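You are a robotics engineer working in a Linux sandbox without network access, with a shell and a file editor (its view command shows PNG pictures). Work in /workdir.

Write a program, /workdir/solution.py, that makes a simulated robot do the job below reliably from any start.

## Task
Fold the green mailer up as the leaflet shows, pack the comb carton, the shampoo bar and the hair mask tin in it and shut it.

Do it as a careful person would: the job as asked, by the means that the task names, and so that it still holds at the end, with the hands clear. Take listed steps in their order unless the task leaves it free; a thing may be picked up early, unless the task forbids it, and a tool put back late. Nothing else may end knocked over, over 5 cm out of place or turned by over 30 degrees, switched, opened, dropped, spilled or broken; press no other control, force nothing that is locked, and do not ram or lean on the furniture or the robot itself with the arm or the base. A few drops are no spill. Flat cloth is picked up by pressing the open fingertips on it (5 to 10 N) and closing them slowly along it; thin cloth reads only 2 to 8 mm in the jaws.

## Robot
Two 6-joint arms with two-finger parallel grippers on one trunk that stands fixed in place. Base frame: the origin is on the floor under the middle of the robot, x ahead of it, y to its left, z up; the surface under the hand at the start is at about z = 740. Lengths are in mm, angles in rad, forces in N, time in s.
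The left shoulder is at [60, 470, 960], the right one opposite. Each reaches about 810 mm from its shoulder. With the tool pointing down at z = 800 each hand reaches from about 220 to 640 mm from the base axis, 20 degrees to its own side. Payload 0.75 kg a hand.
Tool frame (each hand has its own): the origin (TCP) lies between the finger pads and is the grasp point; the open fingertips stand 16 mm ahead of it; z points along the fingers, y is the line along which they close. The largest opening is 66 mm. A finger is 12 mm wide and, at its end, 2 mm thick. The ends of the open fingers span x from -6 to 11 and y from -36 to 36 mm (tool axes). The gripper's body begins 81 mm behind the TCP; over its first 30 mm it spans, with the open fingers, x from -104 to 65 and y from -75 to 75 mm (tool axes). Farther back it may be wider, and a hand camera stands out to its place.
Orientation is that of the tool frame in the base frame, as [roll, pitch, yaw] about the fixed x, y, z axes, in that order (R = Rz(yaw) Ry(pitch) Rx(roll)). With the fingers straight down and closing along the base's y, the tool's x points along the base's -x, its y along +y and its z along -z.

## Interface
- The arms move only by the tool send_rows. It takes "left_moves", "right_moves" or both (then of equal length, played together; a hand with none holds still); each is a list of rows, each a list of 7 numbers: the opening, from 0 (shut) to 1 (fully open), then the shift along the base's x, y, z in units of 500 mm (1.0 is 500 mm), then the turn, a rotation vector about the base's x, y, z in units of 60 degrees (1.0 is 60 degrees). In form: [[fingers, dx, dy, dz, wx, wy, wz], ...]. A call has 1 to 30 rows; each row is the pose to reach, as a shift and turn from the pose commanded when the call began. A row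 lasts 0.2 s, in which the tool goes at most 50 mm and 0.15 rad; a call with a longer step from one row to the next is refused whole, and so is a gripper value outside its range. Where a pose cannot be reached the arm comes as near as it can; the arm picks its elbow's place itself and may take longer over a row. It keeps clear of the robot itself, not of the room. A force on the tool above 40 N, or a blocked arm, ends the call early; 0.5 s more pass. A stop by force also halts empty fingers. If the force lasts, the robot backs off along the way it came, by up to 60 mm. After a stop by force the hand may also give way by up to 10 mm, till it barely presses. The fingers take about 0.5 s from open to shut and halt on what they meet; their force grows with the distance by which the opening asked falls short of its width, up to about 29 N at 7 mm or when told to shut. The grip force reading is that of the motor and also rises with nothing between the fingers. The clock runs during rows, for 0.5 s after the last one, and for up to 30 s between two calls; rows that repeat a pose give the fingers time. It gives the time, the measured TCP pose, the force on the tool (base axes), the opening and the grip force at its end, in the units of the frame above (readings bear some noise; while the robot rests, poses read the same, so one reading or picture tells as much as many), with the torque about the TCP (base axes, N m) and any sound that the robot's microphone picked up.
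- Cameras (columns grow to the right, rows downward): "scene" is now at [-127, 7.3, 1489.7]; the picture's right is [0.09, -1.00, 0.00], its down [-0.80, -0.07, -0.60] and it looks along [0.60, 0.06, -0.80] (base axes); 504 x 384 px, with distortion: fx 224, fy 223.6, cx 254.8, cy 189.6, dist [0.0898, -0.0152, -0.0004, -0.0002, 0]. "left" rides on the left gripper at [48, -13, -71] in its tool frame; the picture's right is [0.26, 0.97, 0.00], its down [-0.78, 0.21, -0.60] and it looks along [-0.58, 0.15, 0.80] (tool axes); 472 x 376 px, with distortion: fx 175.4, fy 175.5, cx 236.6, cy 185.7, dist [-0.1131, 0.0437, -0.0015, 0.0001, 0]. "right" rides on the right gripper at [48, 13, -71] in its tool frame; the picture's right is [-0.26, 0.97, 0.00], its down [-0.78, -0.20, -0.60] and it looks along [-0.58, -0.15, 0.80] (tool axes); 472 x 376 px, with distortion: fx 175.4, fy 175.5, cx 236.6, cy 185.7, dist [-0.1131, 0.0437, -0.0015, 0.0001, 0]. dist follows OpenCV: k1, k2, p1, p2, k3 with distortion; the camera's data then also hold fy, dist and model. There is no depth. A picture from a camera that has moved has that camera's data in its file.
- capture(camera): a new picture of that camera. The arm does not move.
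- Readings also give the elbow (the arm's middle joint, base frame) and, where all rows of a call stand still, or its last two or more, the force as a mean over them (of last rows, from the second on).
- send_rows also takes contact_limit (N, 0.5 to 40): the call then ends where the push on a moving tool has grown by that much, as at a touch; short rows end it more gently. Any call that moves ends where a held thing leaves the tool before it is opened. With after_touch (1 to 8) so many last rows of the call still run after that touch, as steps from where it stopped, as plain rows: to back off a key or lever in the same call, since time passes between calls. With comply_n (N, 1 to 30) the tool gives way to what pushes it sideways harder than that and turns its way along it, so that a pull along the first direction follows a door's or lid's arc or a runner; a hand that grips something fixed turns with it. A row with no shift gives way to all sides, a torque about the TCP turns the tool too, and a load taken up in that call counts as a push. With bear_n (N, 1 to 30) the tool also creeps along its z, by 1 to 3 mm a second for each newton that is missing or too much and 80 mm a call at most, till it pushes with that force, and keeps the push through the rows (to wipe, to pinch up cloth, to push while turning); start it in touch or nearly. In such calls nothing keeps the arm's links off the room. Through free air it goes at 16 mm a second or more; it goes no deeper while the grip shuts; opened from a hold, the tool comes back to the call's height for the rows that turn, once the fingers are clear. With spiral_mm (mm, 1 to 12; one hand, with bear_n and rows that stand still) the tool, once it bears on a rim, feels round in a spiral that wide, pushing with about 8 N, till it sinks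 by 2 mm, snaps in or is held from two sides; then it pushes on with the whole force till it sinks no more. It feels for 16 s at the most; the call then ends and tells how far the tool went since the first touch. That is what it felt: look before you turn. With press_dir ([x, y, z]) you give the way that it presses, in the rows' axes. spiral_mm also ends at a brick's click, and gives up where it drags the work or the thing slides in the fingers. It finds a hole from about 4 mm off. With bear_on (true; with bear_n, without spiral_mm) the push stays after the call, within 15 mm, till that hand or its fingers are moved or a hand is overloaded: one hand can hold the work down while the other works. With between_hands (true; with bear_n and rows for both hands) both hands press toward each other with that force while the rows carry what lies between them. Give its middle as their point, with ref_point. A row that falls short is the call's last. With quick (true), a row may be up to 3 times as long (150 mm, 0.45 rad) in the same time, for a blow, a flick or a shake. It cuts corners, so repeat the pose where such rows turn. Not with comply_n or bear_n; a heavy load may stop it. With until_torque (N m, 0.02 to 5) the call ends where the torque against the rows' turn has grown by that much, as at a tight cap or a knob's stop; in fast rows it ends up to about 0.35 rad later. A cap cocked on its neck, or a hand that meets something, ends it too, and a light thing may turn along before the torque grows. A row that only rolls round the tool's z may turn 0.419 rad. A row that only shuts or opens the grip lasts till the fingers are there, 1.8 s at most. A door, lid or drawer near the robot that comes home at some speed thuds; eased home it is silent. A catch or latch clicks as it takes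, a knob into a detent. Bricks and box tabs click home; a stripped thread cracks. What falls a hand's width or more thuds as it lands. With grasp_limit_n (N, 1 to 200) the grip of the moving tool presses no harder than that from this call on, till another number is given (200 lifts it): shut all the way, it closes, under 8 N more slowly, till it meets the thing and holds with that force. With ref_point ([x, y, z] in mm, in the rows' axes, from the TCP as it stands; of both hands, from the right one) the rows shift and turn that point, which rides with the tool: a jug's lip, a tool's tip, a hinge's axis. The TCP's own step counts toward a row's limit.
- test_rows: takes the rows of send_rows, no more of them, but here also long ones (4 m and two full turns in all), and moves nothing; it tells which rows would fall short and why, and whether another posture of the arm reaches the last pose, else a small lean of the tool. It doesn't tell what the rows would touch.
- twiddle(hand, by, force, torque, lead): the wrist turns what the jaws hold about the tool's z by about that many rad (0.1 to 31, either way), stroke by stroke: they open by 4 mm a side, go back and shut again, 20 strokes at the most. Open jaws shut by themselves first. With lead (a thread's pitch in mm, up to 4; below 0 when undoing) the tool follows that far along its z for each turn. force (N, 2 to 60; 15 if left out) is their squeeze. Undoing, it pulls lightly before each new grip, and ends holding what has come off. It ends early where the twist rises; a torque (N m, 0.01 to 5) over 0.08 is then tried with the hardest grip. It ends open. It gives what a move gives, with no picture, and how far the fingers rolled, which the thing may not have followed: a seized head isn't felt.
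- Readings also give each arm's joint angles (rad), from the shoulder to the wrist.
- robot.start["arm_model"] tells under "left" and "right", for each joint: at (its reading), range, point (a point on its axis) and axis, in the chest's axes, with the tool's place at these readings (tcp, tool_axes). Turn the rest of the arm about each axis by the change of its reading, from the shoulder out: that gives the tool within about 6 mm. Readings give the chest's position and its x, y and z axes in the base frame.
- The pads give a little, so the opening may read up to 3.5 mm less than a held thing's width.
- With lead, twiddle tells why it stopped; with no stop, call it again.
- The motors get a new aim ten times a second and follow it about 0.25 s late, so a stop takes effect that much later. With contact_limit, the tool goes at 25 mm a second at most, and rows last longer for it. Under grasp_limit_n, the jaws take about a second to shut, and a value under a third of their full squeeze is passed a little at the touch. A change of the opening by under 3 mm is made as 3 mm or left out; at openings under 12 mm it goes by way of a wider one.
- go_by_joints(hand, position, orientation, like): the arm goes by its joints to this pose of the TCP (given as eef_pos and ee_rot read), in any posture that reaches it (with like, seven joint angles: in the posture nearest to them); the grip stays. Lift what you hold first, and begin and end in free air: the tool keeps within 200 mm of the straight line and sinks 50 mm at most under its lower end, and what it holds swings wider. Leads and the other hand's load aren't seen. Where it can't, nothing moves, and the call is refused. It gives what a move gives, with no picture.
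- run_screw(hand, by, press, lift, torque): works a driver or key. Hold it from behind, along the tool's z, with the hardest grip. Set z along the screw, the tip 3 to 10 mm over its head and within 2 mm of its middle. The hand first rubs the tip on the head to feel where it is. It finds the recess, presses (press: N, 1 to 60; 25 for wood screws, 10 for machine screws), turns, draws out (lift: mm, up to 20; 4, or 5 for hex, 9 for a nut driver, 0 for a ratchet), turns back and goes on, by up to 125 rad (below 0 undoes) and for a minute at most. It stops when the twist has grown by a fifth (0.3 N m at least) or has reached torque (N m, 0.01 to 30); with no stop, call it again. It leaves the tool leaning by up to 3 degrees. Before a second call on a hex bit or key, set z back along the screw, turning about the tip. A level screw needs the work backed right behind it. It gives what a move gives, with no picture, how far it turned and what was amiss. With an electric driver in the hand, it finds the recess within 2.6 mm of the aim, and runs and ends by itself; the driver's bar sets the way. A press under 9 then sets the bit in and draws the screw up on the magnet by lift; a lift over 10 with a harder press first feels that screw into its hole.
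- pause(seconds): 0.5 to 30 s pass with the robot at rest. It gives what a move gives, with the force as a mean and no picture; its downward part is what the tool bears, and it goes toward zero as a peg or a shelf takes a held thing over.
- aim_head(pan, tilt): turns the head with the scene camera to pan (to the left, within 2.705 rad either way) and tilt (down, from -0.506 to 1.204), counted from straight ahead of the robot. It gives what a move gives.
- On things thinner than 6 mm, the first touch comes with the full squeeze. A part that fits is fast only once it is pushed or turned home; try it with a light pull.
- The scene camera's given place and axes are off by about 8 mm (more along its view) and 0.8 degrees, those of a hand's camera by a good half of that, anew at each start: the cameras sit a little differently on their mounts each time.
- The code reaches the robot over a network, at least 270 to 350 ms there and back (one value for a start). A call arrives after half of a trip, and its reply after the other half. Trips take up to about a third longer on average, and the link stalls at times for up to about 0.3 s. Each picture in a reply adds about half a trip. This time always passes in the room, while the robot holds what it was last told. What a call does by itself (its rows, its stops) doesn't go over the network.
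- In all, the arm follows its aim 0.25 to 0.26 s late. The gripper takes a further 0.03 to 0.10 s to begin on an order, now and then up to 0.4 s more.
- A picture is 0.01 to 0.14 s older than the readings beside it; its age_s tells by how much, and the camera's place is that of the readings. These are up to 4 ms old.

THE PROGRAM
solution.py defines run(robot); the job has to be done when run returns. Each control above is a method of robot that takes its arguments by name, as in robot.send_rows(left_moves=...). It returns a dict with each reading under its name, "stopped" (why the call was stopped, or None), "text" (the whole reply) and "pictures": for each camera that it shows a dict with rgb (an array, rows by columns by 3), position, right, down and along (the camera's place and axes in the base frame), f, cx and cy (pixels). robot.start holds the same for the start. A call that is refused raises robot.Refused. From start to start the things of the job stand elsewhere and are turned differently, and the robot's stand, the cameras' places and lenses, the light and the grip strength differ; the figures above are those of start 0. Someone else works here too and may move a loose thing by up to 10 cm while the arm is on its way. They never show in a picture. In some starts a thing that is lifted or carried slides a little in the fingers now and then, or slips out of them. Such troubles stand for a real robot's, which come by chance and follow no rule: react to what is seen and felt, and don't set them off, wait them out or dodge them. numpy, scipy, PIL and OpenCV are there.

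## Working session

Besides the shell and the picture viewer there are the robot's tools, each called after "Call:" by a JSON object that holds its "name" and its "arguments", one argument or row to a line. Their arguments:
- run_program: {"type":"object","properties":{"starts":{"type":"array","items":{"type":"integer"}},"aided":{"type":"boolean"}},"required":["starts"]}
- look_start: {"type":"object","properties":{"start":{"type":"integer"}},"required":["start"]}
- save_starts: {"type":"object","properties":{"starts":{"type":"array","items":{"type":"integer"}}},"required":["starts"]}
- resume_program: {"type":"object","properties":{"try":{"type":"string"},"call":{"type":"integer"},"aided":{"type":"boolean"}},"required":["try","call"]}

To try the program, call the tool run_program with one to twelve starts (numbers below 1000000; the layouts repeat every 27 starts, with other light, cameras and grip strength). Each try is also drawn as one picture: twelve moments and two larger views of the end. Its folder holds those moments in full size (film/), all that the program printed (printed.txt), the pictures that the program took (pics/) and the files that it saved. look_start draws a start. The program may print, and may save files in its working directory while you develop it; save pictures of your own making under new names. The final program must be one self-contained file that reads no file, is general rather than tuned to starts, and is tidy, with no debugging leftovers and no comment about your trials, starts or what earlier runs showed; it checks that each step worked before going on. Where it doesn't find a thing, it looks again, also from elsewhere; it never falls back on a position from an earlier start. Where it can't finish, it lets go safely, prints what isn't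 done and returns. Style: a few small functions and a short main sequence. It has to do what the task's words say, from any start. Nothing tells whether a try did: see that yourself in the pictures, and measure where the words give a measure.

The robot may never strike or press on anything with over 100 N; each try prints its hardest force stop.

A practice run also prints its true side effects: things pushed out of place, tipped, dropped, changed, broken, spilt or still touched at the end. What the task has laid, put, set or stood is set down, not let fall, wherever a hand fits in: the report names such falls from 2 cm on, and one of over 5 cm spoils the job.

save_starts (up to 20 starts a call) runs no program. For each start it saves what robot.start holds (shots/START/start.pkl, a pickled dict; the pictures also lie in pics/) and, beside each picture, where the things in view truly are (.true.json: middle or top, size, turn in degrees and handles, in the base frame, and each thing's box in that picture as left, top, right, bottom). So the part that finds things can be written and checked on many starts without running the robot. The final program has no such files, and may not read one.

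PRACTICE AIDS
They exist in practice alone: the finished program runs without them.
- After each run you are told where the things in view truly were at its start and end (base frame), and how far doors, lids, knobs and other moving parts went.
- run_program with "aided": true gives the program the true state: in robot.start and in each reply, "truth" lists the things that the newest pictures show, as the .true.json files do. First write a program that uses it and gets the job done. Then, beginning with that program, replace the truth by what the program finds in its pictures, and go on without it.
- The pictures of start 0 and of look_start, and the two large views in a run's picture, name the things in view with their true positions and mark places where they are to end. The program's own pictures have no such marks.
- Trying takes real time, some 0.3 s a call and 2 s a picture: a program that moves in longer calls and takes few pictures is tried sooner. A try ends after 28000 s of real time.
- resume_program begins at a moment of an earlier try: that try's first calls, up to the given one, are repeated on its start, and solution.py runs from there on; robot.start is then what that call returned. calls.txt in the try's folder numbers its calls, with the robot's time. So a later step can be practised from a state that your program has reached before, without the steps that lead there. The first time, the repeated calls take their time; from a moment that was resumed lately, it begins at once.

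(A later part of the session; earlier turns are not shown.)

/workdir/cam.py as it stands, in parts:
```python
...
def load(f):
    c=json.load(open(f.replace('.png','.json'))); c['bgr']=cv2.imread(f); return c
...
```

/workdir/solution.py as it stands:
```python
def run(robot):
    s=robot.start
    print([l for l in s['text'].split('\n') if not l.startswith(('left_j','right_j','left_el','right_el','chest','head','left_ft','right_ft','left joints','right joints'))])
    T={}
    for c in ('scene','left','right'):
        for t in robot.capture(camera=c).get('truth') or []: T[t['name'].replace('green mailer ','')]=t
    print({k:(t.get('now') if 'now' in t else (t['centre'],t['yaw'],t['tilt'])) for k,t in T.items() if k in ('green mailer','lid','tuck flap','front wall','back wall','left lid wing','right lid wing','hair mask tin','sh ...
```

Call:
{"name": "resume_program", "arguments": {
  "try": "runs/107_start301",
  "call": 306,
  "aided": true
}}

```text
start 301: the program ran to its end; ended at 949 s after 3 calls; force stops 0; side effects: order box lid is still touched; order box flap is still touched; picture: runs/108_start301/film.png
truly, at the start (base frame, mm): green mailer middle [336.0, -100.0, 741.0], turned -71.0 degrees; comb carton middle [579.0, 148.0, 748.0], turned -115.0 degrees; green mailer inside top [340.0, -98.0, 743.0], turned -71.0 degrees; shampoo bar middle [340.0, 215.0, 750.0], turned 106.0 degrees; hair mask tin middle [505.0, 260.0, 749.0], turned 81.0 degrees; green mailer left inner wall middle [269.0, 95.0, 741.0], turned to 0.0 degrees (shut 90.0, open 0.0); green mailer left wall top middle [281.0, 59.0, 741.0], turned to 0.0 degrees (shut 90.0, open 0.0); green mailer front wall middle [247.0, -131.0, 741.0],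 turned to 0.0 degrees (shut 90.0, open 0.0); green mailer left back ear middle [386.0, 41.0, 741.0], turned to 0.0 degrees (shut 90.0, open 0.0); green mailer left outer wall middle [294.0, 22.0, 741.0], turned to -0.0 degrees (shut 90.0, open 0.0); green mailer left front ear middle [210.0, -20.0, 741.0], turned to -0.0 degrees (shut 90.0, open 0.0); green mailer right front ear middle [287.0, -240.0, 741.0], turned to -0.0 degrees (shut 90.0, open 0.0); green mailer left lid wing middle [478.0, 64.0, 741.0], turned to 0.0 degrees (shut 90.0, open 0.0); green mailer back wall middle [426.0, -69.0, 741.0], turned to -0.0 degrees (shut 90.0, open 0.0); green mailer right outer wall middle [379.0, -222.0, 741.0], turned to -0.0 degrees (shut 90.0, open 0.0); green mailer right wall top middle [391.0, -258.0, 741.0], turned to 0.0 degrees (shut 90.0, open 0.0)
truly, at the end (base frame, mm): green mailer middle [431.0, -25.0, 741.0], turned -91.0 degrees; comb carton middle [416.0, -27.0, 751.0], turned 87.0 degrees; shampoo bar middle [417.0, -24.0, 769.0], turned 177.0 degrees; hair mask tin middle [420.0, -26.0, 788.0], turned 99.0 degrees; green mailer tuck flap middle [393.0, -24.0, 860.0], turned to 111.0 degrees (shut 90.0, open 0.0); green mailer left wall top middle [433.0, 66.0, 813.0], turned to 89.4 degrees (shut 90.0, open 0.0); green mailer left lid wing middle [430.0, 53.0, 832.0], turned to 98.6 degrees (shut 90.0, open 0.0); green mailer lid middle [446.0, -25.0, 851.0], turned to 46.5 degrees (shut 90.0, open 0.0); green mailer left outer wall middle [433.0, 69.0, 777.0], turned to 89.6 degrees (shut 90.0, open 0.0); green mailer left inner wall middle [433.0, 62.0, 778.0], turned to 90.0 degrees (shut 90.0, open 0.0); green mailer right lid wing middle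 [427.0, -102.0, 832.0], turned to 99.1 degrees (shut 90.0, open 0.0); green mailer right wall top middle [429.0, -115.0, 813.0], turned to 89.9 degrees (shut 90.0, open 0.0); green mailer front wall middle [372.0, -23.0, 777.0], turned to 90.2 degrees (shut 90.0, open 0.0); green mailer right inner wall middle [429.0, -111.0, 778.0], turned to 89.5 degrees (shut 90.0, open 0.0); green mailer right outer wall middle [429.0, -118.0, 777.0], turned to 89.6 degrees (shut 90.0, open 0.0); green mailer back wall middle [489.0, -26.0, 777.0], turned to 91.1 degrees (shut 90.0, open 0.0)
truly, parts that move: green mailer left inner wall turns from 90 (shut) to 0 (open) degrees: 0 at the start, 0 to 107.3 on the way, 90 at the end; green mailer left wall top turns from 90 (shut) to 0 (open) degrees: 0 at the start, 0 to 97.6 on the way, 89.4 at the end; green mailer front wall turns from 90 (shut) to 0 (open) degrees: 0 at the start, 0 to 159 on the way, 90.2 at the end; green mailer left back ear turns from 90 (shut) to 0 (open) degrees: 0 at the start, 0 to 102 on the way, 89.5 at the end; green mailer left outer wall turns from 90 (shut) to 0 (open) degrees: -0 at the start, -0 to 90.3 on the way, 89.6 at the end; green mailer left front ear turns from 90 (shut) to 0 (open) degrees: -0 at the start, -70.1 to 127.1 on the way, 89.5 at the end; green mailer right front ear turns from 90 (shut) to 0 (open) degrees: -0 at the start, -70.1 to 124.2 on the way, 89.5 at the end; green mailer left lid wing turns from 90 (shut) to 0 (open) degrees: 0 at the start, 0 to 172 on the way, 98.6 at the end
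['t: 947.0', 'left_eef_pos: [367.7, 74.7, 810.9]', 'left_ee_rot: [3.13, -1.045, -1.693]', 'left_wrist_force: [-2.8, 1.7, 0.4]', 'left_finger_gap: 0.0', 'left_finger_force: 26.1', 'right_eef_pos: [405.1, -41.3, 881.6]', 'right_ee_rot: [-2.916, 0.284, -1.497]', 'right_wrist_force: [-0.7, -0.3, 2.3]', 'right_finger_gap: 35.1', 'right_finger_force: 4.0', 'stopped in row 2 (right hand): the held thing left the tool; the commanded pose is now the measured one']
{'green mailer': ([431.0, -25.0, 741.0], -91.0, 0), 'comb carton': ([416.0, -27.0, 751.0], 87.0, 0), 'shampoo bar': ([417.0, -24.0, 769.0], 177.0, 0), 'hair mask tin': ([420.0, -26.0, 788.0], 99.0, 0), 'tuck flap': 111.0, 'left lid wing': 98.6, 'lid': 46.6, 'right lid wing': 99.1, 'front wall': 90.2, 'back wall': 91.1}
```

Call:
{"name": "resume_program", "arguments": {
  "try": "runs/107_start301",
  "call": 305,
  "aided": true
}}

```text
start 301: the program ran to its end; ended at 947 s after 3 calls; force stops 0; side effects: order box lid is still touched; order box flap is still touched; picture: runs/109_start301/film.png
truly, at the start (base frame, mm): green mailer middle [336.0, -100.0, 741.0], turned -71.0 degrees; comb carton middle [579.0, 148.0, 748.0], turned -115.0 degrees; green mailer inside top [340.0, -98.0, 743.0], turned -71.0 degrees; shampoo bar middle [340.0, 215.0, 750.0], turned 106.0 degrees; hair mask tin middle [505.0, 260.0, 749.0], turned 81.0 degrees; green mailer left inner wall middle [269.0, 95.0, 741.0], turned to 0.0 degrees (shut 90.0, open 0.0); green mailer left wall top middle [281.0, 59.0, 741.0], turned to 0.0 degrees (shut 90.0, open 0.0); green mailer front wall middle [247.0, -131.0, 741.0], turned to 0.0 degrees (shut 90.0, open 0.0); green mailer left back ear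 middle [386.0, 41.0, 741.0], turned to 0.0 degrees (shut 90.0, open 0.0); green mailer left outer wall middle [294.0, 22.0, 741.0], turned to -0.0 degrees (shut 90.0, open 0.0); green mailer left front ear middle [210.0, -20.0, 741.0], turned to -0.0 degrees (shut 90.0, open 0.0); green mailer right front ear middle [287.0, -240.0, 741.0], turned to -0.0 degrees (shut 90.0, open 0.0); green mailer left lid wing middle [478.0, 64.0, 741.0], turned to 0.0 degrees (shut 90.0, open 0.0); green mailer back wall middle [426.0, -69.0, 741.0], turned to -0.0 degrees (shut 90.0, open 0.0); green mailer right outer wall middle [379.0, -222.0, 741.0], turned to -0.0 degrees (shut 90.0, open 0.0); green mailer right wall top middle [391.0, -258.0, 741.0], turned to 0.0 degrees (shut 90.0, open 0.0)
truly, at the end (base frame, mm): green mailer middle [430.0, -26.0, 741.0], turned -91.0 degrees; comb carton middle [414.0, -29.0, 751.0], turned 87.0 degrees; shampoo bar middle [416.0, -25.0, 769.0], turned 177.0 degrees; hair mask tin middle [419.0, -27.0, 788.0], turned 99.0 degrees; green mailer tuck flap middle [395.0, -25.0, 868.0], turned to 110.3 degrees (shut 90.0, open 0.0); green mailer left wall top middle [431.0, 64.0, 813.0], turned to 89.4 degrees (shut 90.0, open 0.0); green mailer left lid wing middle [431.0, 52.0, 837.0], turned to 98.6 degrees (shut 90.0, open 0.0); green mailer lid middle [448.0, -26.0, 855.0], turned to 41.6 degrees (shut 90.0, open 0.0); green mailer left outer wall middle [431.0, 68.0, 777.0], turned to 89.6 degrees (shut 90.0, open 0.0); green mailer left inner wall middle [431.0, 61.0, 778.0], turned to 90.0 degrees (shut 90.0, open 0.0); green mailer right lid wing middle [428.0, -103.0, 837.0], turned to 99.1 degrees (shut 90.0, open 0.0);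 green mailer right wall top middle [428.0, -116.0, 813.0], turned to 89.9 degrees (shut 90.0, open 0.0); green mailer front wall middle [371.0, -25.0, 777.0], turned to 90.2 degrees (shut 90.0, open 0.0); green mailer right inner wall middle [428.0, -112.0, 778.0], turned to 89.5 degrees (shut 90.0, open 0.0); green mailer right outer wall middle [428.0, -119.0, 777.0], turned to 89.6 degrees (shut 90.0, open 0.0); green mailer back wall middle [488.0, -27.0, 777.0], turned to 91.1 degrees (shut 90.0, open 0.0)
truly, parts that move: green mailer left inner wall turns from 90 (shut) to 0 (open) degrees: 0 at the start, 0 to 107.3 on the way, 90 at the end; green mailer left wall top turns from 90 (shut) to 0 (open) degrees: 0 at the start, 0 to 97.6 on the way, 89.4 at the end; green mailer front wall turns from 90 (shut) to 0 (open) degrees: 0 at the start, 0 to 159 on the way, 90.2 at the end; green mailer left back ear turns from 90 (shut) to 0 (open) degrees: 0 at the start, 0 to 102 on the way, 89.5 at the end; green mailer left outer wall turns from 90 (shut) to 0 (open) degrees: -0 at the start, -0 to 90.3 on the way, 89.6 at the end; green mailer left front ear turns from 90 (shut) to 0 (open) degrees: -0 at the start, -70.1 to 127.1 on the way, 89.5 at the end; green mailer right front ear turns from 90 (shut) to 0 (open) degrees: -0 at the start, -70.1 to 124.2 on the way, 89.5 at the end; green mailer left lid wing turns from 90 (shut) to 0 (open) degrees: 0 at the start, 0 to 172 on the way, 98.6 at the end
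['t: 945.3', 'left_eef_pos: [367.7, 74.7, 810.8]', 'left_ee_rot: [3.128, -1.045, -1.691]', 'left_wrist_force: [-3.4, 2.0, 0.7]', 'left_finger_gap: 0.0', 'left_finger_force: 26.1', 'right_eef_pos: [408.5, -42.9, 887.1]', 'right_ee_rot: [-2.974, 0.293, -1.517]', 'right_wrist_force: [-0.9, -0.6, 2.2]', 'right_finger_gap: 36.8', 'right_finger_force: 2.3', 'stopped in row 30 (right hand): the held thing left the tool; the commanded pose is now the measured one']
{'green mailer': ([430.0, -26.0, 741.0], -91.0, 0), 'comb carton': ([414.0, -29.0, 751.0], 87.0, 0), 'shampoo bar': ([416.0, -25.0, 769.0], 177.0, 0), 'hair mask tin': ([419.0, -27.0, 788.0], 99.0, 0), 'tuck flap': 110.3, 'left lid wing': 98.6, 'lid': 41.6, 'right lid wing': 99.1, 'front wall': 90.2, 'back wall': 91.1}
```

Call:
{"name": "resume_program", "arguments": {
  "try": "runs/107_start301",
  "call": 309,
  "aided": true
}}

```text
start 301: the program ran to its end; ended at 958 s after 3 calls; force stops 0; side effects: order box lid is still touched; picture: runs/110_start301/film.png
truly, at the start (base frame, mm): green mailer middle [336.0, -100.0, 741.0], turned -71.0 degrees; comb carton middle [579.0, 148.0, 748.0], turned -115.0 degrees; green mailer inside top [340.0, -98.0, 743.0], turned -71.0 degrees; shampoo bar middle [340.0, 215.0, 750.0], turned 106.0 degrees; hair mask tin middle [505.0, 260.0, 749.0], turned 81.0 degrees; green mailer left inner wall middle [269.0, 95.0, 741.0], turned to 0.0 degrees (shut 90.0, open 0.0); green mailer left wall top middle [281.0, 59.0, 741.0], turned to 0.0 degrees (shut 90.0, open 0.0); green mailer front wall middle [247.0, -131.0, 741.0], turned to 0.0 degrees (shut 90.0, open 0.0); green mailer left back ear middle [386.0, 41.0, 741.0],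 turned to 0.0 degrees (shut 90.0, open 0.0); green mailer left outer wall middle [294.0, 22.0, 741.0], turned to -0.0 degrees (shut 90.0, open 0.0); green mailer left front ear middle [210.0, -20.0, 741.0], turned to -0.0 degrees (shut 90.0, open 0.0); green mailer right front ear middle [287.0, -240.0, 741.0], turned to -0.0 degrees (shut 90.0, open 0.0); green mailer left lid wing middle [478.0, 64.0, 741.0], turned to 0.0 degrees (shut 90.0, open 0.0); green mailer back wall middle [426.0, -69.0, 741.0], turned to -0.0 degrees (shut 90.0, open 0.0); green mailer right outer wall middle [379.0, -222.0, 741.0], turned to -0.0 degrees (shut 90.0, open 0.0); green mailer right wall top middle [391.0, -258.0, 741.0], turned to 0.0 degrees (shut 90.0, open 0.0)
truly, at the end (base frame, mm): green mailer middle [430.0, -25.0, 741.0], turned -92.0 degrees; comb carton middle [415.0, -28.0, 751.0], turned 87.0 degrees; green mailer tuck flap middle [376.0, -24.0, 810.0], turned to 102.2 degrees (shut 90.0, open 0.0); green mailer left wall top middle [433.0, 65.0, 813.0], turned to 89.5 degrees (shut 90.0, open 0.0); green mailer left lid wing middle [428.0, 53.0, 802.0], turned to 98.6 degrees (shut 90.0, open 0.0); green mailer lid middle [432.0, -25.0, 827.0], turned to 73.8 degrees (shut 90.0, open 0.0); green mailer front wall middle [371.0, -23.0, 777.0], turned to 89.6 degrees (shut 90.0, open 0.0); green mailer left outer wall middle [433.0, 68.0, 777.0], turned to 89.6 degrees (shut 90.0, open 0.0); green mailer right lid wing middle [423.0, -103.0, 802.0], turned to 99.1 degrees (shut 90.0, open 0.0); green mailer right wall top middle [428.0, -115.0, 813.0], turned to 89.9 degrees (shut 90.0, open 0.0); green mailer right front ear middle [395.0, -114.0, 776.0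], turned to 89.5 degrees (shut 90.0, open 0.0); green mailer right inner wall middle [428.0, -111.0, 778.0], turned to 89.5 degrees (shut 90.0, open 0.0); green mailer right outer wall middle [428.0, -119.0, 777.0], turned to 89.6 degrees (shut 90.0, open 0.0); green mailer back wall middle [489.0, -27.0, 777.0], turned to 91.1 degrees (shut 90.0, open 0.0); mailer leaflet middle [781.0, -94.0, 873.0], turned -92.0 degrees
truly, parts that move: green mailer left inner wall turns from 90 (shut) to 0 (open) degrees: 0 at the start, 0 to 90 on the way, 90 at the end; green mailer left wall top turns from 90 (shut) to 0 (open) degrees: 0 at the start, 0 to 89.5 on the way, 89.5 at the end; green mailer front wall turns from 90 (shut) to 0 (open) degrees: 0 at the start, 0 to 90.2 on the way, 89.6 at the end; green mailer left back ear turns from 90 (shut) to 0 (open) degrees: 0 at the start, 0 to 0 on the way, 0 at the end; green mailer left outer wall turns from 90 (shut) to 0 (open) degrees: -0 at the start, -0 to 89.6 on the way, 89.6 at the end; green mailer left front ear turns from 90 (shut) to 0 (open) degrees: -0 at the start, -0 to -0 on the way, -0 at the end; green mailer right front ear turns from 90 (shut) to 0 (open) degrees: -0 at the start, -0 to 89.5 on the way, 89.5 at the end; green mailer left lid wing turns from 90 (shut) to 0 (open) degrees: 0 at the start, 0 to 98.6 on the way, 98.6 at the end
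['t: 956.3', 'left_eef_pos: [368.9, 74.3, 826.9]', 'left_ee_rot: [-3.099, -1.054, -1.726]', 'left_wrist_force: [6.6, -4.4, -8.8]', 'left_mean force: [7.77, -4.83, -9.06]', 'left_finger_gap: 0.0', 'left_finger_force: 26.0', 'right_eef_pos: [369.2, -45.2, 845.6]', 'right_ee_rot: [-2.922, 0.28, -1.494]', 'right_wrist_force: [-9.1, -13.2, 1.7]', 'right_mean force: [-8.85, -12.63, 2.22]', 'right_finger_gap: 65.5', 'right_finger_force: 0.7']
{'green mailer': ([430.0, -25.0, 741.0], -92.0, 0), 'comb carton': ([415.0, -28.0, 751.0], 87.0, 0), 'shampoo bar': ([416.0, -25.0, 769.0], 177.0, 0), 'tuck flap': 102.2, 'left lid wing': 98.6, 'lid': 73.8, 'front wall': 89.6, 'right lid wing': 99.1, 'back wall': 91.1}
```

Call:
{"name": "resume_program", "arguments": {
  "try": "runs/107_start301",
  "call": 310,
  "aided": true
}}

```text
start 301: the program ran to its end; ended at 965 s after 3 calls; force stops 0; side effects: none; picture: runs/111_start301/film.png
truly, at the start (base frame, mm): green mailer middle [336.0, -100.0, 741.0], turned -71.0 degrees; comb carton middle [579.0, 148.0, 748.0], turned -115.0 degrees; green mailer inside top [340.0, -98.0, 743.0], turned -71.0 degrees; shampoo bar middle [340.0, 215.0, 750.0], turned 106.0 degrees; hair mask tin middle [505.0, 260.0, 749.0], turned 81.0 degrees; green mailer left inner wall middle [269.0, 95.0, 741.0], turned to 0.0 degrees (shut 90.0, open 0.0); green mailer left wall top middle [281.0, 59.0, 741.0], turned to 0.0 degrees (shut 90.0, open 0.0); green mailer front wall middle [247.0, -131.0, 741.0], turned to 0.0 degrees (shut 90.0, open 0.0); green mailer left back ear middle [386.0, 41.0, 741.0], turned to 0.0 degrees (shut 90.0, open 0.0); green mailer left outer wall middle [294.0, 22.0, 741.0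], turned to -0.0 degrees (shut 90.0, open 0.0); green mailer left front ear middle [210.0, -20.0, 741.0], turned to -0.0 degrees (shut 90.0, open 0.0); green mailer right front ear middle [287.0, -240.0, 741.0], turned to -0.0 degrees (shut 90.0, open 0.0); green mailer left lid wing middle [478.0, 64.0, 741.0], turned to 0.0 degrees (shut 90.0, open 0.0); green mailer back wall middle [426.0, -69.0, 741.0], turned to -0.0 degrees (shut 90.0, open 0.0); green mailer right outer wall middle [379.0, -222.0, 741.0], turned to -0.0 degrees (shut 90.0, open 0.0); green mailer right wall top middle [391.0, -258.0, 741.0], turned to 0.0 degrees (shut 90.0, open 0.0)
truly, at the end (base frame, mm): green mailer middle [429.0, -25.0, 741.0], turned -92.0 degrees; green mailer lid middle [430.0, -25.0, 810.0], turned to 91.2 degrees (shut 90.0, open 0.0); green mailer front wall middle [370.0, -23.0, 777.0], turned to 89.3 degrees (shut 90.0, open 0.0); green mailer tuck flap middle [373.0, -23.0, 776.0], turned to 88.4 degrees (shut 90.0, open 0.0); green mailer left wall top middle [432.0, 65.0, 813.0], turned to 89.5 degrees (shut 90.0, open 0.0); green mailer right wall top middle [426.0, -116.0, 813.0], turned to 89.9 degrees (shut 90.0, open 0.0); green mailer right front ear middle [393.0, -114.0, 776.0], turned to 89.5 degrees (shut 90.0, open 0.0); green mailer right lid wing middle [428.0, -103.0, 784.0], turned to 99.1 degrees (shut 90.0, open 0.0); green mailer left outer wall middle [433.0, 68.0, 777.0], turned to 89.6 degrees (shut 90.0, open 0.0); green mailer right inner wall middle [426.0, -112.0, 778.0], turned to 89.5 degrees (shut 90.0, open 0.0); green mailer left inner wall middle [432.0, 61.0, 778.0], turned to 90.0 degrees (shut 90.0, open 0.0); green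 mailer left lid wing middle [433.0, 53.0, 784.0], turned to 98.6 degrees (shut 90.0, open 0.0); green mailer right outer wall middle [426.0, -119.0, 777.0], turned to 89.6 degrees (shut 90.0, open 0.0); green mailer back wall middle [488.0, -27.0, 777.0], turned to 91.1 degrees (shut 90.0, open 0.0); mailer leaflet middle [781.0, -94.0, 873.0], turned -92.0 degrees
truly, parts that move: green mailer left inner wall turns from 90 (shut) to 0 (open) degrees: 0 at the start, 0 to 90 on the way, 90 at the end; green mailer left wall top turns from 90 (shut) to 0 (open) degrees: 0 at the start, 0 to 89.5 on the way, 89.5 at the end; green mailer front wall turns from 90 (shut) to 0 (open) degrees: 0 at the start, 0 to 90.2 on the way, 89.3 at the end; green mailer left back ear turns from 90 (shut) to 0 (open) degrees: 0 at the start, 0 to 0 on the way, 0 at the end; green mailer left outer wall turns from 90 (shut) to 0 (open) degrees: -0 at the start, -0 to 89.6 on the way, 89.6 at the end; green mailer left front ear turns from 90 (shut) to 0 (open) degrees: -0 at the start, -0 to -0 on the way, -0 at the end; green mailer right front ear turns from 90 (shut) to 0 (open) degrees: -0 at the start, -0 to 89.5 on the way, 89.5 at the end; green mailer left lid wing turns from 90 (shut) to 0 (open) degrees: 0 at the start, 0 to 98.6 on the way, 98.6 at the end
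['t: 963.2', 'left_eef_pos: [372.8, 136.8, 858.1]', 'left_ee_rot: [-3.089, -1.056, -1.735]', 'left_wrist_force: [6.5, -4.5, -7.5]', 'left_finger_gap: 0.0', 'left_finger_force: 26.1', 'right_eef_pos: [359.8, -40.6, 859.5]', 'right_ee_rot: [-2.913, 0.291, -1.487]', 'right_wrist_force: [-1.4, -2.6, -8.2]', 'right_finger_gap: 65.5', 'right_finger_force: 0.1']
{'green mailer': ([429.0, -25.0, 741.0], -92.0, 0), 'comb carton': ([414.0, -28.0, 751.0], 86.0, 0), 'shampoo bar': ([416.0, -25.0, 769.0], 177.0, 0), 'lid': 91.2, 'front wall': 89.3, 'tuck flap': 88.4, 'right lid wing': 99.1, 'left lid wing': 98.6, 'back wall': 91.1}
```

Call:
{"name": "resume_program", "arguments": {
  "try": "runs/107_start301",
  "call": 304,
  "aided": true
}}

```text
start 301: the program ran to its end; ended at 940 s after 3 calls; force stops 0; side effects: order box left roll is still touched; picture: runs/112_start301/film.png
truly, at the start (base frame, mm): green mailer middle [336.0, -100.0, 741.0], turned -71.0 degrees; comb carton middle [579.0, 148.0, 748.0], turned -115.0 degrees; green mailer inside top [340.0, -98.0, 743.0], turned -71.0 degrees; shampoo bar middle [340.0, 215.0, 750.0], turned 106.0 degrees; hair mask tin middle [505.0, 260.0, 749.0], turned 81.0 degrees; green mailer left inner wall middle [269.0, 95.0, 741.0], turned to 0.0 degrees (shut 90.0, open 0.0); green mailer left wall top middle [281.0, 59.0, 741.0], turned to 0.0 degrees (shut 90.0, open 0.0); green mailer front wall middle [247.0, -131.0, 741.0], turned to 0.0 degrees (shut 90.0, open 0.0); green mailer left back ear middle [386.0, 41.0, 741.0], turned to 0.0 degrees (shut 90.0, open 0.0); green mailer left outer wall middle [294.0, 22.0, 741.0], turned to -0.0 degrees (shut 90.0, open 0.0);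 green mailer left front ear middle [210.0, -20.0, 741.0], turned to -0.0 degrees (shut 90.0, open 0.0); green mailer right front ear middle [287.0, -240.0, 741.0], turned to -0.0 degrees (shut 90.0, open 0.0); green mailer left lid wing middle [478.0, 64.0, 741.0], turned to 0.0 degrees (shut 90.0, open 0.0); green mailer back wall middle [426.0, -69.0, 741.0], turned to -0.0 degrees (shut 90.0, open 0.0); green mailer right outer wall middle [379.0, -222.0, 741.0], turned to -0.0 degrees (shut 90.0, open 0.0); green mailer right wall top middle [391.0, -258.0, 741.0], turned to 0.0 degrees (shut 90.0, open 0.0)
truly, at the end (base frame, mm): green mailer middle [417.0, -26.0, 741.0], turned -92.0 degrees; comb carton middle [404.0, -29.0, 751.0], turned 86.0 degrees; green mailer inside top [421.0, -26.0, 743.0], turned -92.0 degrees; shampoo bar middle [406.0, -26.0, 769.0], turned 176.0 degrees; hair mask tin middle [409.0, -28.0, 788.0], turned 97.0 degrees; green mailer left wall top middle [421.0, 64.0, 813.0], turned to 89.5 degrees (shut 90.0, open 0.0); green mailer left outer wall middle [421.0, 67.0, 777.0], turned to 89.6 degrees (shut 90.0, open 0.0); green mailer left inner wall middle [420.0, 60.0, 778.0], turned to 89.9 degrees (shut 90.0, open 0.0); green mailer tuck flap middle [452.0, -28.0, 943.0], turned to 62.3 degrees (shut 90.0, open 0.0); green mailer left lid wing middle [456.0, 50.0, 871.0], turned to 98.7 degrees (shut 90.0, open 0.0); green mailer front wall middle [358.0, -24.0, 777.0], turned to 90.2 degrees (shut 90.0, open 0.0); green mailer lid middle [478.0, -29.0, 870.0], turned to -1.1 degrees (shut 90.0, open 0.0); green mailer right lid wing middle [449.0, -105.0, 871.0], turned to 99.1 degrees (shut 90.0, open 0.0); green mailer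 back wall middle [476.0, -29.0, 777.0], turned to 89.3 degrees (shut 90.0, open 0.0); green mailer right wall top middle [413.0, -116.0, 813.0], turned to 90.0 degrees (shut 90.0, open 0.0); green mailer right inner wall middle [413.0, -113.0, 778.0], turned to 89.4 degrees (shut 90.0, open 0.0)
truly, parts that move: green mailer left inner wall turns from 90 (shut) to 0 (open) degrees: 0 at the start, 0 to 107.3 on the way, 89.9 at the end; green mailer left wall top turns from 90 (shut) to 0 (open) degrees: 0 at the start, 0 to 97.6 on the way, 89.5 at the end; green mailer front wall turns from 90 (shut) to 0 (open) degrees: 0 at the start, 0 to 159 on the way, 90.2 at the end; green mailer left back ear turns from 90 (shut) to 0 (open) degrees: 0 at the start, 0 to 102 on the way, 89.5 at the end; green mailer left outer wall turns from 90 (shut) to 0 (open) degrees: -0 at the start, -0 to 90.3 on the way, 89.6 at the end; green mailer left front ear turns from 90 (shut) to 0 (open) degrees: -0 at the start, -70.1 to 127.1 on the way, 89.5 at the end; green mailer right front ear turns from 90 (shut) to 0 (open) degrees: -0 at the start, -70.1 to 124.2 on the way, 89.5 at the end; green mailer left lid wing turns from 90 (shut) to 0 (open) degrees: 0 at the start, 0 to 172 on the way, 98.7 at the end
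['t: 937.9', 'left_eef_pos: [367.5, 75.2, 810.5]', 'left_ee_rot: [3.128, -1.047, -1.688]', 'left_wrist_force: [0.7, -0.5, 6.5]', 'left_mean force: [1.23, -0.58, 6.44]', 'left_finger_gap: 0.0', 'left_finger_force: 26.0', 'right_eef_pos: [457.0, -52.3, 987.2]', 'right_ee_rot: [-3.101, 0.517, -1.576]', 'right_wrist_force: [-16.0, -14.9, -3.7]', 'right_mean force: [-15.46, -13.61, -3.64]', 'right_finger_gap: 43.7', 'right_finger_force: 0.1']
{'green mailer': ([417.0, -26.0, 741.0], -92.0, 0), 'comb carton': ([404.0, -29.0, 751.0], 86.0, 0), 'shampoo bar': ([406.0, -26.0, 769.0], 176.0, 0), 'hair mask tin': ([409.0, -28.0, 788.0], 97.0, 0), 'tuck flap': 62.3, 'left lid wing': 98.7, 'front wall': 90.2, 'lid': -1.1, 'right lid wing': 99.1, 'back wall': 89.3}
```

```bash
cd /workdir; cat > peek2.py <<'E'
def run(robot):
    for i in range(8):
        T={}
        o=robot.capture(camera='scene')
        for t in o.get('truth') or []: T[t['name'].replace('green mailer ','')]=t
        print(o.get('t'),{k:(t.get('now') if 'now' in t else (t['centre'],t['yaw'],t['tilt'])) for k,t in T.items() if k in ('green mailer','lid','tuck flap','front wall','back wall')})
        robot.pause(seconds=1+i)
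E
cp peek2.py solution.py
```

```text
(no output)
```

Call:
{"name": "resume_program", "arguments": {
  "try": "runs/107_start301",
  "call": 310,
  "aided": true
}}

```text
start 301: the program ran to its end; ended at 1011 s after 16 calls; force stops 0; side effects: none; picture: runs/113_start301/film.png
truly, at the start (base frame, mm): green mailer middle [336.0, -100.0, 741.0], turned -71.0 degrees; comb carton middle [579.0, 148.0, 748.0], turned -115.0 degrees; green mailer inside top [340.0, -98.0, 743.0], turned -71.0 degrees; shampoo bar middle [340.0, 215.0, 750.0], turned 106.0 degrees; hair mask tin middle [505.0, 260.0, 749.0], turned 81.0 degrees; green mailer left inner wall middle [269.0, 95.0, 741.0], turned to 0.0 degrees (shut 90.0, open 0.0); green mailer left wall top middle [281.0, 59.0, 741.0], turned to 0.0 degrees (shut 90.0, open 0.0); green mailer front wall middle [247.0, -131.0, 741.0], turned to 0.0 degrees (shut 90.0, open 0.0); green mailer left back ear middle [386.0, 41.0, 741.0], turned to 0.0 degrees (shut 90.0, open 0.0); green mailer left outer wall middle [294.0, 22.0, 741.0], turned to -0.0 degrees (shut 90.0, open 0.0); green mailer left front ear middle [210.0, -20.0, 741.0], turned to -0.0 degrees (shut 90.0, open 0.0); green mailer right front ear middle [287.0, -240.0, 741.0], turned to -0.0 degrees (shut 90.0, open 0.0); green mailer left lid wing middle [478.0, 64.0, 741.0], turned to 0.0 degrees (shut 90.0, open 0.0); green mailer back wall middle [426.0, -69.0, 741.0], turned to -0.0 degrees (shut 90.0, open 0.0); green mailer right outer wall middle [379.0, -222.0, 741.0], turned to -0.0 degrees (shut 90.0, open 0.0); green mailer right wall top middle [391.0, -258.0, 741.0], turned to 0.0 degrees (shut 90.0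, open 0.0)
truly, at the end (base frame, mm): green mailer middle [429.0, -25.0, 741.0], turned -92.0 degrees; comb carton middle [414.0, -28.0, 751.0], turned 86.0 degrees; shampoo bar middle [416.0, -25.0, 769.0], turned 177.0 degrees; green mailer lid middle [430.0, -25.0, 810.0], turned to 91.2 degrees (shut 90.0, open 0.0); green mailer front wall middle [370.0, -23.0, 777.0], turned to 89.3 degrees (shut 90.0, open 0.0); green mailer tuck flap middle [373.0, -23.0, 776.0], turned to 88.4 degrees (shut 90.0, open 0.0); green mailer left wall top middle [432.0, 65.0, 813.0], turned to 89.5 degrees (shut 90.0, open 0.0); green mailer right wall top middle [426.0, -116.0, 813.0], turned to 89.9 degrees (shut 90.0, open 0.0); green mailer right front ear middle [393.0, -114.0, 776.0], turned to 89.5 degrees (shut 90.0, open 0.0); green mailer right lid wing middle [428.0, -103.0, 784.0], turned to 99.1 degrees (shut 90.0, open 0.0); green mailer left outer wall middle [433.0, 68.0, 777.0], turned to 89.6 degrees (shut 90.0, open 0.0); green mailer left inner wall middle [432.0, 61.0, 778.0], turned to 90.0 degrees (shut 90.0, open 0.0); green mailer left lid wing middle [433.0, 53.0, 784.0], turned to 98.6 degrees (shut 90.0, open 0.0); green mailer right inner wall middle [426.0, -112.0, 778.0], turned to 89.5 degrees (shut 90.0, open 0.0); green mailer right outer wall middle [426.0, -119.0, 777.0], turned to 89.6 degrees (shut 90.0, open 0.0); green mailer back wall middle [488.0, -27.0, 777.0], turned to 91.1 degrees (shut 90.0, open 0.0)
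truly, parts that move: green mailer left inner wall turns from 90 (shut) to 0 (open) degrees: 0 at the start, 0 to 90 on the way, 90 at the end; green mailer left wall top turns from 90 (shut) to 0 (open) degrees: 0 at the start, 0 to 89.5 on the way, 89.5 at the end; green mailer front wall turns from 90 (shut) to 0 (open) degrees: 0 at the start, 0 to 90.2 on the way, 89.3 at the end; green mailer left back ear turns from 90 (shut) to 0 (open) degrees: 0 at the start, 0 to 0 on the way, 0 at the end; green mailer left outer wall turns from 90 (shut) to 0 (open) degrees: -0 at the start, -0 to 89.6 on the way, 89.6 at the end; green mailer left front ear turns from 90 (shut) to 0 (open) degrees: -0 at the start, -0 to -0 on the way, -0 at the end; green mailer right front ear turns from 90 (shut) to 0 (open) degrees: -0 at the start, -0 to 89.5 on the way, 89.5 at the end; green mailer left lid wing turns from 90 (shut) to 0 (open) degrees: 0 at the start, 0 to 98.6 on the way, 98.6 at the end
None {'green mailer': ([429.0, -25.0, 741.0], -92.0, 0), 'lid': 91.2, 'front wall': 89.3, 'tuck flap': 88.4, 'back wall': 91.1}
None {'green mailer': ([429.0, -25.0, 741.0], -92.0, 0), 'lid': 91.2, 'front wall': 89.3, 'tuck flap': 88.4, 'back wall': 91.1}
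None {'green mailer': ([429.0, -25.0, 741.0], -92.0, 0), 'lid': 91.2, 'front wall': 89.3, 'tuck flap': 88.4, 'back wall': 91.1}
None {'green mailer': ([429.0, -25.0, 741.0], -92.0, 0), 'lid': 91.2, 'front wall': 89.3, 'tuck flap': 88.4, 'back wall': 91.1}
None {'green mailer': ([429.0, -25.0, 741.0], -92.0, 0), 'lid': 91.2, 'front wall': 89.3, 'tuck flap': 88.4, 'back wall': 91.1}
None {'green mailer': ([429.0, -25.0, 741.0], -92.0, 0), 'lid': 91.2, 'front wall': 89.3, 'tuck flap': 88.4, 'back wall': 91.1}
None {'green mailer': ([429.0, -25.0, 741.0], -92.0, 0), 'lid': 91.2, 'front wall': 89.3, 'tuck flap': 88.4, 'back wall': 91.1}
None {'green mailer': ([429.0, -25.0, 741.0], -92.0, 0), 'lid': 91.2, 'front wall': 89.3, 'tuck flap': 88.4, 'back wall': 91.1}
```

Call:
{"name": "resume_program", "arguments": {
  "try": "runs/107_start301",
  "call": 311,
  "aided": true
}}

```text
start 301: the program ran to its end; ended at 1016 s after 16 calls; force stops 0; side effects: none; picture: runs/114_start301/film.png
truly, at the start (base frame, mm): green mailer middle [336.0, -100.0, 741.0], turned -71.0 degrees; comb carton middle [579.0, 148.0, 748.0], turned -115.0 degrees; green mailer inside top [340.0, -98.0, 743.0], turned -71.0 degrees; shampoo bar middle [340.0, 215.0, 750.0], turned 106.0 degrees; hair mask tin middle [505.0, 260.0, 749.0], turned 81.0 degrees; green mailer left inner wall middle [269.0, 95.0, 741.0], turned to 0.0 degrees (shut 90.0, open 0.0); green mailer left wall top middle [281.0, 59.0, 741.0], turned to 0.0 degrees (shut 90.0, open 0.0); green mailer front wall middle [247.0, -131.0, 741.0], turned to 0.0 degrees (shut 90.0, open 0.0); green mailer left back ear middle [386.0, 41.0, 741.0], turned to 0.0 degrees (shut 90.0, open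 0.0); green mailer left outer wall middle [294.0, 22.0, 741.0], turned to -0.0 degrees (shut 90.0, open 0.0); green mailer left front ear middle [210.0, -20.0, 741.0], turned to -0.0 degrees (shut 90.0, open 0.0); green mailer right front ear middle [287.0, -240.0, 741.0], turned to -0.0 degrees (shut 90.0, open 0.0); green mailer left lid wing middle [478.0, 64.0, 741.0], turned to 0.0 degrees (shut 90.0, open 0.0); green mailer back wall middle [426.0, -69.0, 741.0], turned to -0.0 degrees (shut 90.0, open 0.0); green mailer right outer wall middle [379.0, -222.0, 741.0], turned to -0.0 degrees (shut 90.0, open 0.0); green mailer right wall top middle [391.0, -258.0, 741.0], turned to 0.0 degrees (shut 90.0, open 0.0)
truly, at the end (base frame, mm): green mailer middle [429.0, -25.0, 741.0], turned -92.0 degrees; comb carton middle [414.0, -28.0, 751.0], turned 86.0 degrees; shampoo bar middle [416.0, -25.0, 769.0], turned 177.0 degrees; green mailer left wall top middle [432.0, 65.0, 813.0], turned to 89.5 degrees (shut 90.0, open 0.0); green mailer left outer wall middle [433.0, 68.0, 777.0], turned to 89.6 degrees (shut 90.0, open 0.0); green mailer left inner wall middle [432.0, 61.0, 778.0], turned to 90.0 degrees (shut 90.0, open 0.0); green mailer left lid wing middle [433.0, 53.0, 784.0], turned to 98.6 degrees (shut 90.0, open 0.0); green mailer lid middle [430.0, -25.0, 810.0], turned to 91.2 degrees (shut 90.0, open 0.0); green mailer front wall middle [370.0, -23.0, 777.0], turned to 89.3 degrees (shut 90.0, open 0.0); green mailer tuck flap middle [373.0, -23.0, 776.0], turned to 88.4 degrees (shut 90.0, open 0.0); green mailer back wall middle [488.0, -27.0, 777.0], turned to 91.1 degrees (shut 90.0, open 0.0); green mailer right wall top middle [426.0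, -116.0, 813.0], turned to 89.9 degrees (shut 90.0, open 0.0); green mailer right front ear middle [393.0, -114.0, 776.0], turned to 89.5 degrees (shut 90.0, open 0.0); green mailer right outer wall middle [426.0, -119.0, 777.0], turned to 89.6 degrees (shut 90.0, open 0.0); green mailer right inner wall middle [426.0, -112.0, 778.0], turned to 89.5 degrees (shut 90.0, open 0.0); green mailer right lid wing middle [428.0, -103.0, 784.0], turned to 99.1 degrees (shut 90.0, open 0.0)
truly, parts that move: green mailer left inner wall turns from 90 (shut) to 0 (open) degrees: 0 at the start, 0 to 90 on the way, 90 at the end; green mailer left wall top turns from 90 (shut) to 0 (open) degrees: 0 at the start, 0 to 89.5 on the way, 89.5 at the end; green mailer front wall turns from 90 (shut) to 0 (open) degrees: 0 at the start, 0 to 90.2 on the way, 89.3 at the end; green mailer left back ear turns from 90 (shut) to 0 (open) degrees: 0 at the start, 0 to 0 on the way, 0 at the end; green mailer left outer wall turns from 90 (shut) to 0 (open) degrees: -0 at the start, -0 to 89.6 on the way, 89.6 at the end; green mailer left front ear turns from 90 (shut) to 0 (open) degrees: -0 at the start, -0 to -0 on the way, -0 at the end; green mailer right front ear turns from 90 (shut) to 0 (open) degrees: -0 at the start, -0 to 89.5 on the way, 89.5 at the end; green mailer left lid wing turns from 90 (shut) to 0 (open) degrees: 0 at the start, 0 to 98.6 on the way, 98.6 at the end
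None {'green mailer': ([429.0, -25.0, 741.0], -92.0, 0), 'lid': 91.2, 'front wall': 89.3, 'tuck flap': 88.4, 'back wall': 91.1}
None {'green mailer': ([429.0, -25.0, 741.0], -92.0, 0), 'lid': 91.2, 'front wall': 89.3, 'tuck flap': 88.4, 'back wall': 91.1}
None {'green mailer': ([429.0, -25.0, 741.0], -92.0, 0), 'lid': 91.2, 'front wall': 89.3, 'tuck flap': 88.4, 'back wall': 91.1}
None {'green mailer': ([429.0, -25.0, 741.0], -92.0, 0), 'lid': 91.2, 'front wall': 89.3, 'tuck flap': 88.4, 'back wall': 91.1}
None {'green mailer': ([429.0, -25.0, 741.0], -92.0, 0), 'lid': 91.2, 'front wall': 89.3, 'tuck flap': 88.4, 'back wall': 91.1}
None {'green mailer': ([429.0, -25.0, 741.0], -92.0, 0), 'lid': 91.2, 'front wall': 89.3, 'tuck flap': 88.4, 'back wall': 91.1}
None {'green mailer': ([429.0, -25.0, 741.0], -92.0, 0), 'lid': 91.2, 'front wall': 89.3, 'tuck flap': 88.4, 'back wall': 91.1}
None {'green mailer': ([429.0, -25.0, 741.0], -92.0, 0), 'lid': 91.2, 'front wall': 89.3, 'tuck flap': 88.4, 'back wall': 91.1}
```

```bash
cd /workdir; cat > peek3.py <<'E'
def run(robot):
    s=robot.start
    print([l for l in s['text'].split('\n') if not l.startswith(('left_j','right_j','left_el','right_el','chest','head','left_ft','right_ft','left joints','right joints'))])
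    for c in ('scene','left'): robot.capture(camera=c)
E
cp peek3.py solution.py; for r in 107 108 109 110 111 114; do sed -n '303,313p' runs/${r}_start301/calls.txt | awk '{printf "%s:%s ", $1,$2}'; echo; done; python3 - <<'E'
import json
for n in ('355_left','356_right','366_left','367_right'):
    d=json.load(open('/workdir/runs/107_start301/pics/%s.json'%n)); print(n,{k:v for k,v in d.items() if k in('position','t','time','age_s')})
E
```

```text
303:932.3 304:938.7 305:945.9 306:948.3 307:949.4 308:950.6 309:957.5 310:964.4 311:970.1 312:970.4 313:971.0 
303:931.5 304:937.9 305:945.3 306:947.0 307:947.3 308:947.9 309:948.6 
303:931.5 304:937.9 305:945.3 306:945.7 307:946.2 308:946.7 
303:932.3 304:938.7 305:945.9 306:947.0 307:948.0 308:949.4 309:956.3 310:956.7 311:957.2 312:957.8 
303:932.3 304:938.7 305:945.9 306:947.0 307:948.0 308:949.4 309:956.3 310:963.2 311:963.6 312:964.1 313:964.7 
303:932.3 304:938.7 305:945.9 306:947.0 307:948.0 308:949.4 309:956.3 310:963.2 311:968.9 312:969.2 313:971.3 
355_left {'position': [385.2, 108.5, 930.5], 'age_s': 0.035}
356_right {'position': [279.8, -358.4, 1038.7], 'age_s': 0.043}
366_left {'position': [386.8, 278.8, 906.7], 'age_s': 0.045}
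367_right {'position': [280.4, -357.8, 1038.5], 'age_s': 0.02}
```

Call:
{"name": "resume_program", "arguments": {
  "try": "runs/107_start301",
  "call": 309,
  "aided": false
}}

```text
start 301: the program ran to its end; ended at 958 s after 2 calls; force stops 0; side effects: order box lid is still touched; picture: runs/115_start301/film.png
truly, at the start (base frame, mm): green mailer middle [336.0, -100.0, 741.0], turned -71.0 degrees; comb carton middle [579.0, 148.0, 748.0], turned -115.0 degrees; green mailer inside top [340.0, -98.0, 743.0], turned -71.0 degrees; shampoo bar middle [340.0, 215.0, 750.0], turned 106.0 degrees; hair mask tin middle [505.0, 260.0, 749.0], turned 81.0 degrees; green mailer left inner wall middle [269.0, 95.0, 741.0], turned to 0.0 degrees (shut 90.0, open 0.0); green mailer left wall top middle [281.0, 59.0, 741.0], turned to 0.0 degrees (shut 90.0, open 0.0); green mailer front wall middle [247.0, -131.0, 741.0], turned to 0.0 degrees (shut 90.0, open 0.0); green mailer left back ear middle [386.0, 41.0, 741.0], turned to 0.0 degrees (shut 90.0, open 0.0); green mailer left outer wall middle [294.0, 22.0, 741.0], turned to -0.0 degrees (shut 90.0, open 0.0); green mailer left front ear middle [210.0, -20.0, 741.0], turned to -0.0 degrees (shut 90.0, open 0.0); green mailer right front ear middle [287.0, -240.0, 741.0], turned to -0.0 degrees (shut 90.0, open 0.0); green mailer left lid wing middle [478.0, 64.0, 741.0], turned to 0.0 degrees (shut 90.0, open 0.0); green mailer back wall middle [426.0, -69.0, 741.0], turned to -0.0 degrees (shut 90.0, open 0.0); green mailer right outer wall middle [379.0, -222.0, 741.0], turned to -0.0 degrees (shut 90.0, open 0.0); green mailer right wall top middle [391.0, -258.0, 741.0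], turned to 0.0 degrees (shut 90.0, open 0.0)
truly, at the end (base frame, mm): green mailer middle [430.0, -25.0, 741.0], turned -92.0 degrees; comb carton middle [415.0, -28.0, 751.0], turned 87.0 degrees; green mailer tuck flap middle [376.0, -24.0, 810.0], turned to 102.2 degrees (shut 90.0, open 0.0); green mailer left wall top middle [433.0, 65.0, 813.0], turned to 89.5 degrees (shut 90.0, open 0.0); green mailer left lid wing middle [428.0, 53.0, 802.0], turned to 98.6 degrees (shut 90.0, open 0.0); green mailer lid middle [432.0, -25.0, 827.0], turned to 73.8 degrees (shut 90.0, open 0.0); green mailer front wall middle [371.0, -23.0, 777.0], turned to 89.6 degrees (shut 90.0, open 0.0); green mailer left outer wall middle [433.0, 68.0, 777.0], turned to 89.6 degrees (shut 90.0, open 0.0); green mailer right lid wing middle [423.0, -103.0, 802.0], turned to 99.1 degrees (shut 90.0, open 0.0); green mailer right wall top middle [428.0, -115.0, 813.0], turned to 89.9 degrees (shut 90.0, open 0.0); green mailer right front ear middle [395.0, -114.0, 776.0], turned to 89.5 degrees (shut 90.0, open 0.0); green mailer right inner wall middle [428.0, -111.0, 778.0], turned to 89.5 degrees (shut 90.0, open 0.0); green mailer right outer wall middle [428.0, -119.0, 777.0], turned to 89.6 degrees (shut 90.0, open 0.0); green mailer back wall middle [489.0, -27.0, 777.0], turned to 91.1 degrees (shut 90.0, open 0.0); mailer leaflet middle [781.0, -94.0, 873.0], turned -92.0 degrees
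truly, parts that move: green mailer left inner wall turns from 90 (shut) to 0 (open) degrees: 0 at the start, 0 to 90 on the way, 90 at the end; green mailer left wall top turns from 90 (shut) to 0 (open) degrees: 0 at the start, 0 to 89.5 on the way, 89.5 at the end; green mailer front wall turns from 90 (shut) to 0 (open) degrees: 0 at the start, 0 to 90.2 on the way, 89.6 at the end; green mailer left back ear turns from 90 (shut) to 0 (open) degrees: 0 at the start, 0 to 0 on the way, 0 at the end; green mailer left outer wall turns from 90 (shut) to 0 (open) degrees: -0 at the start, -0 to 89.6 on the way, 89.6 at the end; green mailer left front ear turns from 90 (shut) to 0 (open) degrees: -0 at the start, -0 to -0 on the way, -0 at the end; green mailer right front ear turns from 90 (shut) to 0 (open) degrees: -0 at the start, -0 to 89.5 on the way, 89.5 at the end; green mailer left lid wing turns from 90 (shut) to 0 (open) degrees: 0 at the start, 0 to 98.6 on the way, 98.6 at the end
['t: 956.3', 'left_eef_pos: [368.9, 74.3, 826.9]', 'left_ee_rot: [-3.099, -1.054, -1.726]', 'left_wrist_force: [6.6, -4.4, -8.8]', 'left_mean force: [7.77, -4.83, -9.06]', 'left_finger_gap: 0.0', 'left_finger_force: 26.0', 'right_eef_pos: [369.2, -45.2, 845.6]', 'right_ee_rot: [-2.922, 0.28, -1.494]', 'right_wrist_force: [-9.1, -13.2, 1.7]', 'right_mean force: [-8.85, -12.63, 2.22]', 'right_finger_gap: 65.5', 'right_finger_force: 0.7']
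```

```bash
cd /workdir && cp final_v2.py solution.py && cat src/*.py | cmp - solution.py && wc -l solution.py && ls && ls runs | tail -30
```

```text
1673 solution.py
an.py
an4.py
an5.py
best.py
build.sh
cal1.py
cal2.py
calls.py
cam.py
chk.py
dev.py
dev0.py
dev_v5.py
dry.py
e1.py
e10.py
e11.py
e12.py
e13.py
e14.py
e15.py
e16.py
e17.py
e18.py
e19.py
e2.py
e20.py
e21.py
e22.py
e23.py
e24.py
e25.py
e26.py
e27.py
e28.py
e29.py
e3.py
e30.py
e31.py
e32.py
e33.py
e34.py
e35.py
e36.py
e37.py
e38.py
e39.py
e4.py
e40.py
e41.py
e42.py
e43.py
e44.py
e45.py
e46.py
e47.py
e48.py
e49.py
e5.py
e50.py
e51.py
e52.py
e53.py
e54.py
e55.py
e56.py
e57.py
e58.py
e59.py
e6.py
e60.py
e61.py
e62.py
e63.py
e64.py
e65.py
e7.py
e8.py
e9.py
final_v1.py
final_v2.py
forces.py
go.sh
hand.py
jt.py
kin.py
last.sh
lay.py
lay2.py
lf.py
lg.py
lib.py
ll.sh
lo.sh
look.py
m1.py
m2.py
m3.py
mc.py
mont.py
peek.py
peek2.py
peek3.py
pics
pv.sh
res.py
runs
scan.py
shots
solution.py
src
src_v1
src_v2
src_v3
src_v4
src_v5
src_v6
src_v7
src_v8
start0
strip.py
sub.py
sweep.py
t.py
t10.py
t2.py
t3.py
t4.py
t5.py
t6.py
t7.py
t8.py
t9.py
tips.py
tpl.pkl
tpl0.py
v
vis.py
xlib.py
xlib0.py
102_start151
103_start151
104_start151
105_start151
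106_start156
106_start157
106_start158
106_start159
106_start160
106_start161
106_start162
106_start163
107_start300
107_start301
107_start302
107_start303
107_start304
107_start305
107_start306
107_start307
107_start308
107_start309
108_start301
109_start301
110_start301
111_start301
112_start301
113_start301
114_start301
115_start301
```

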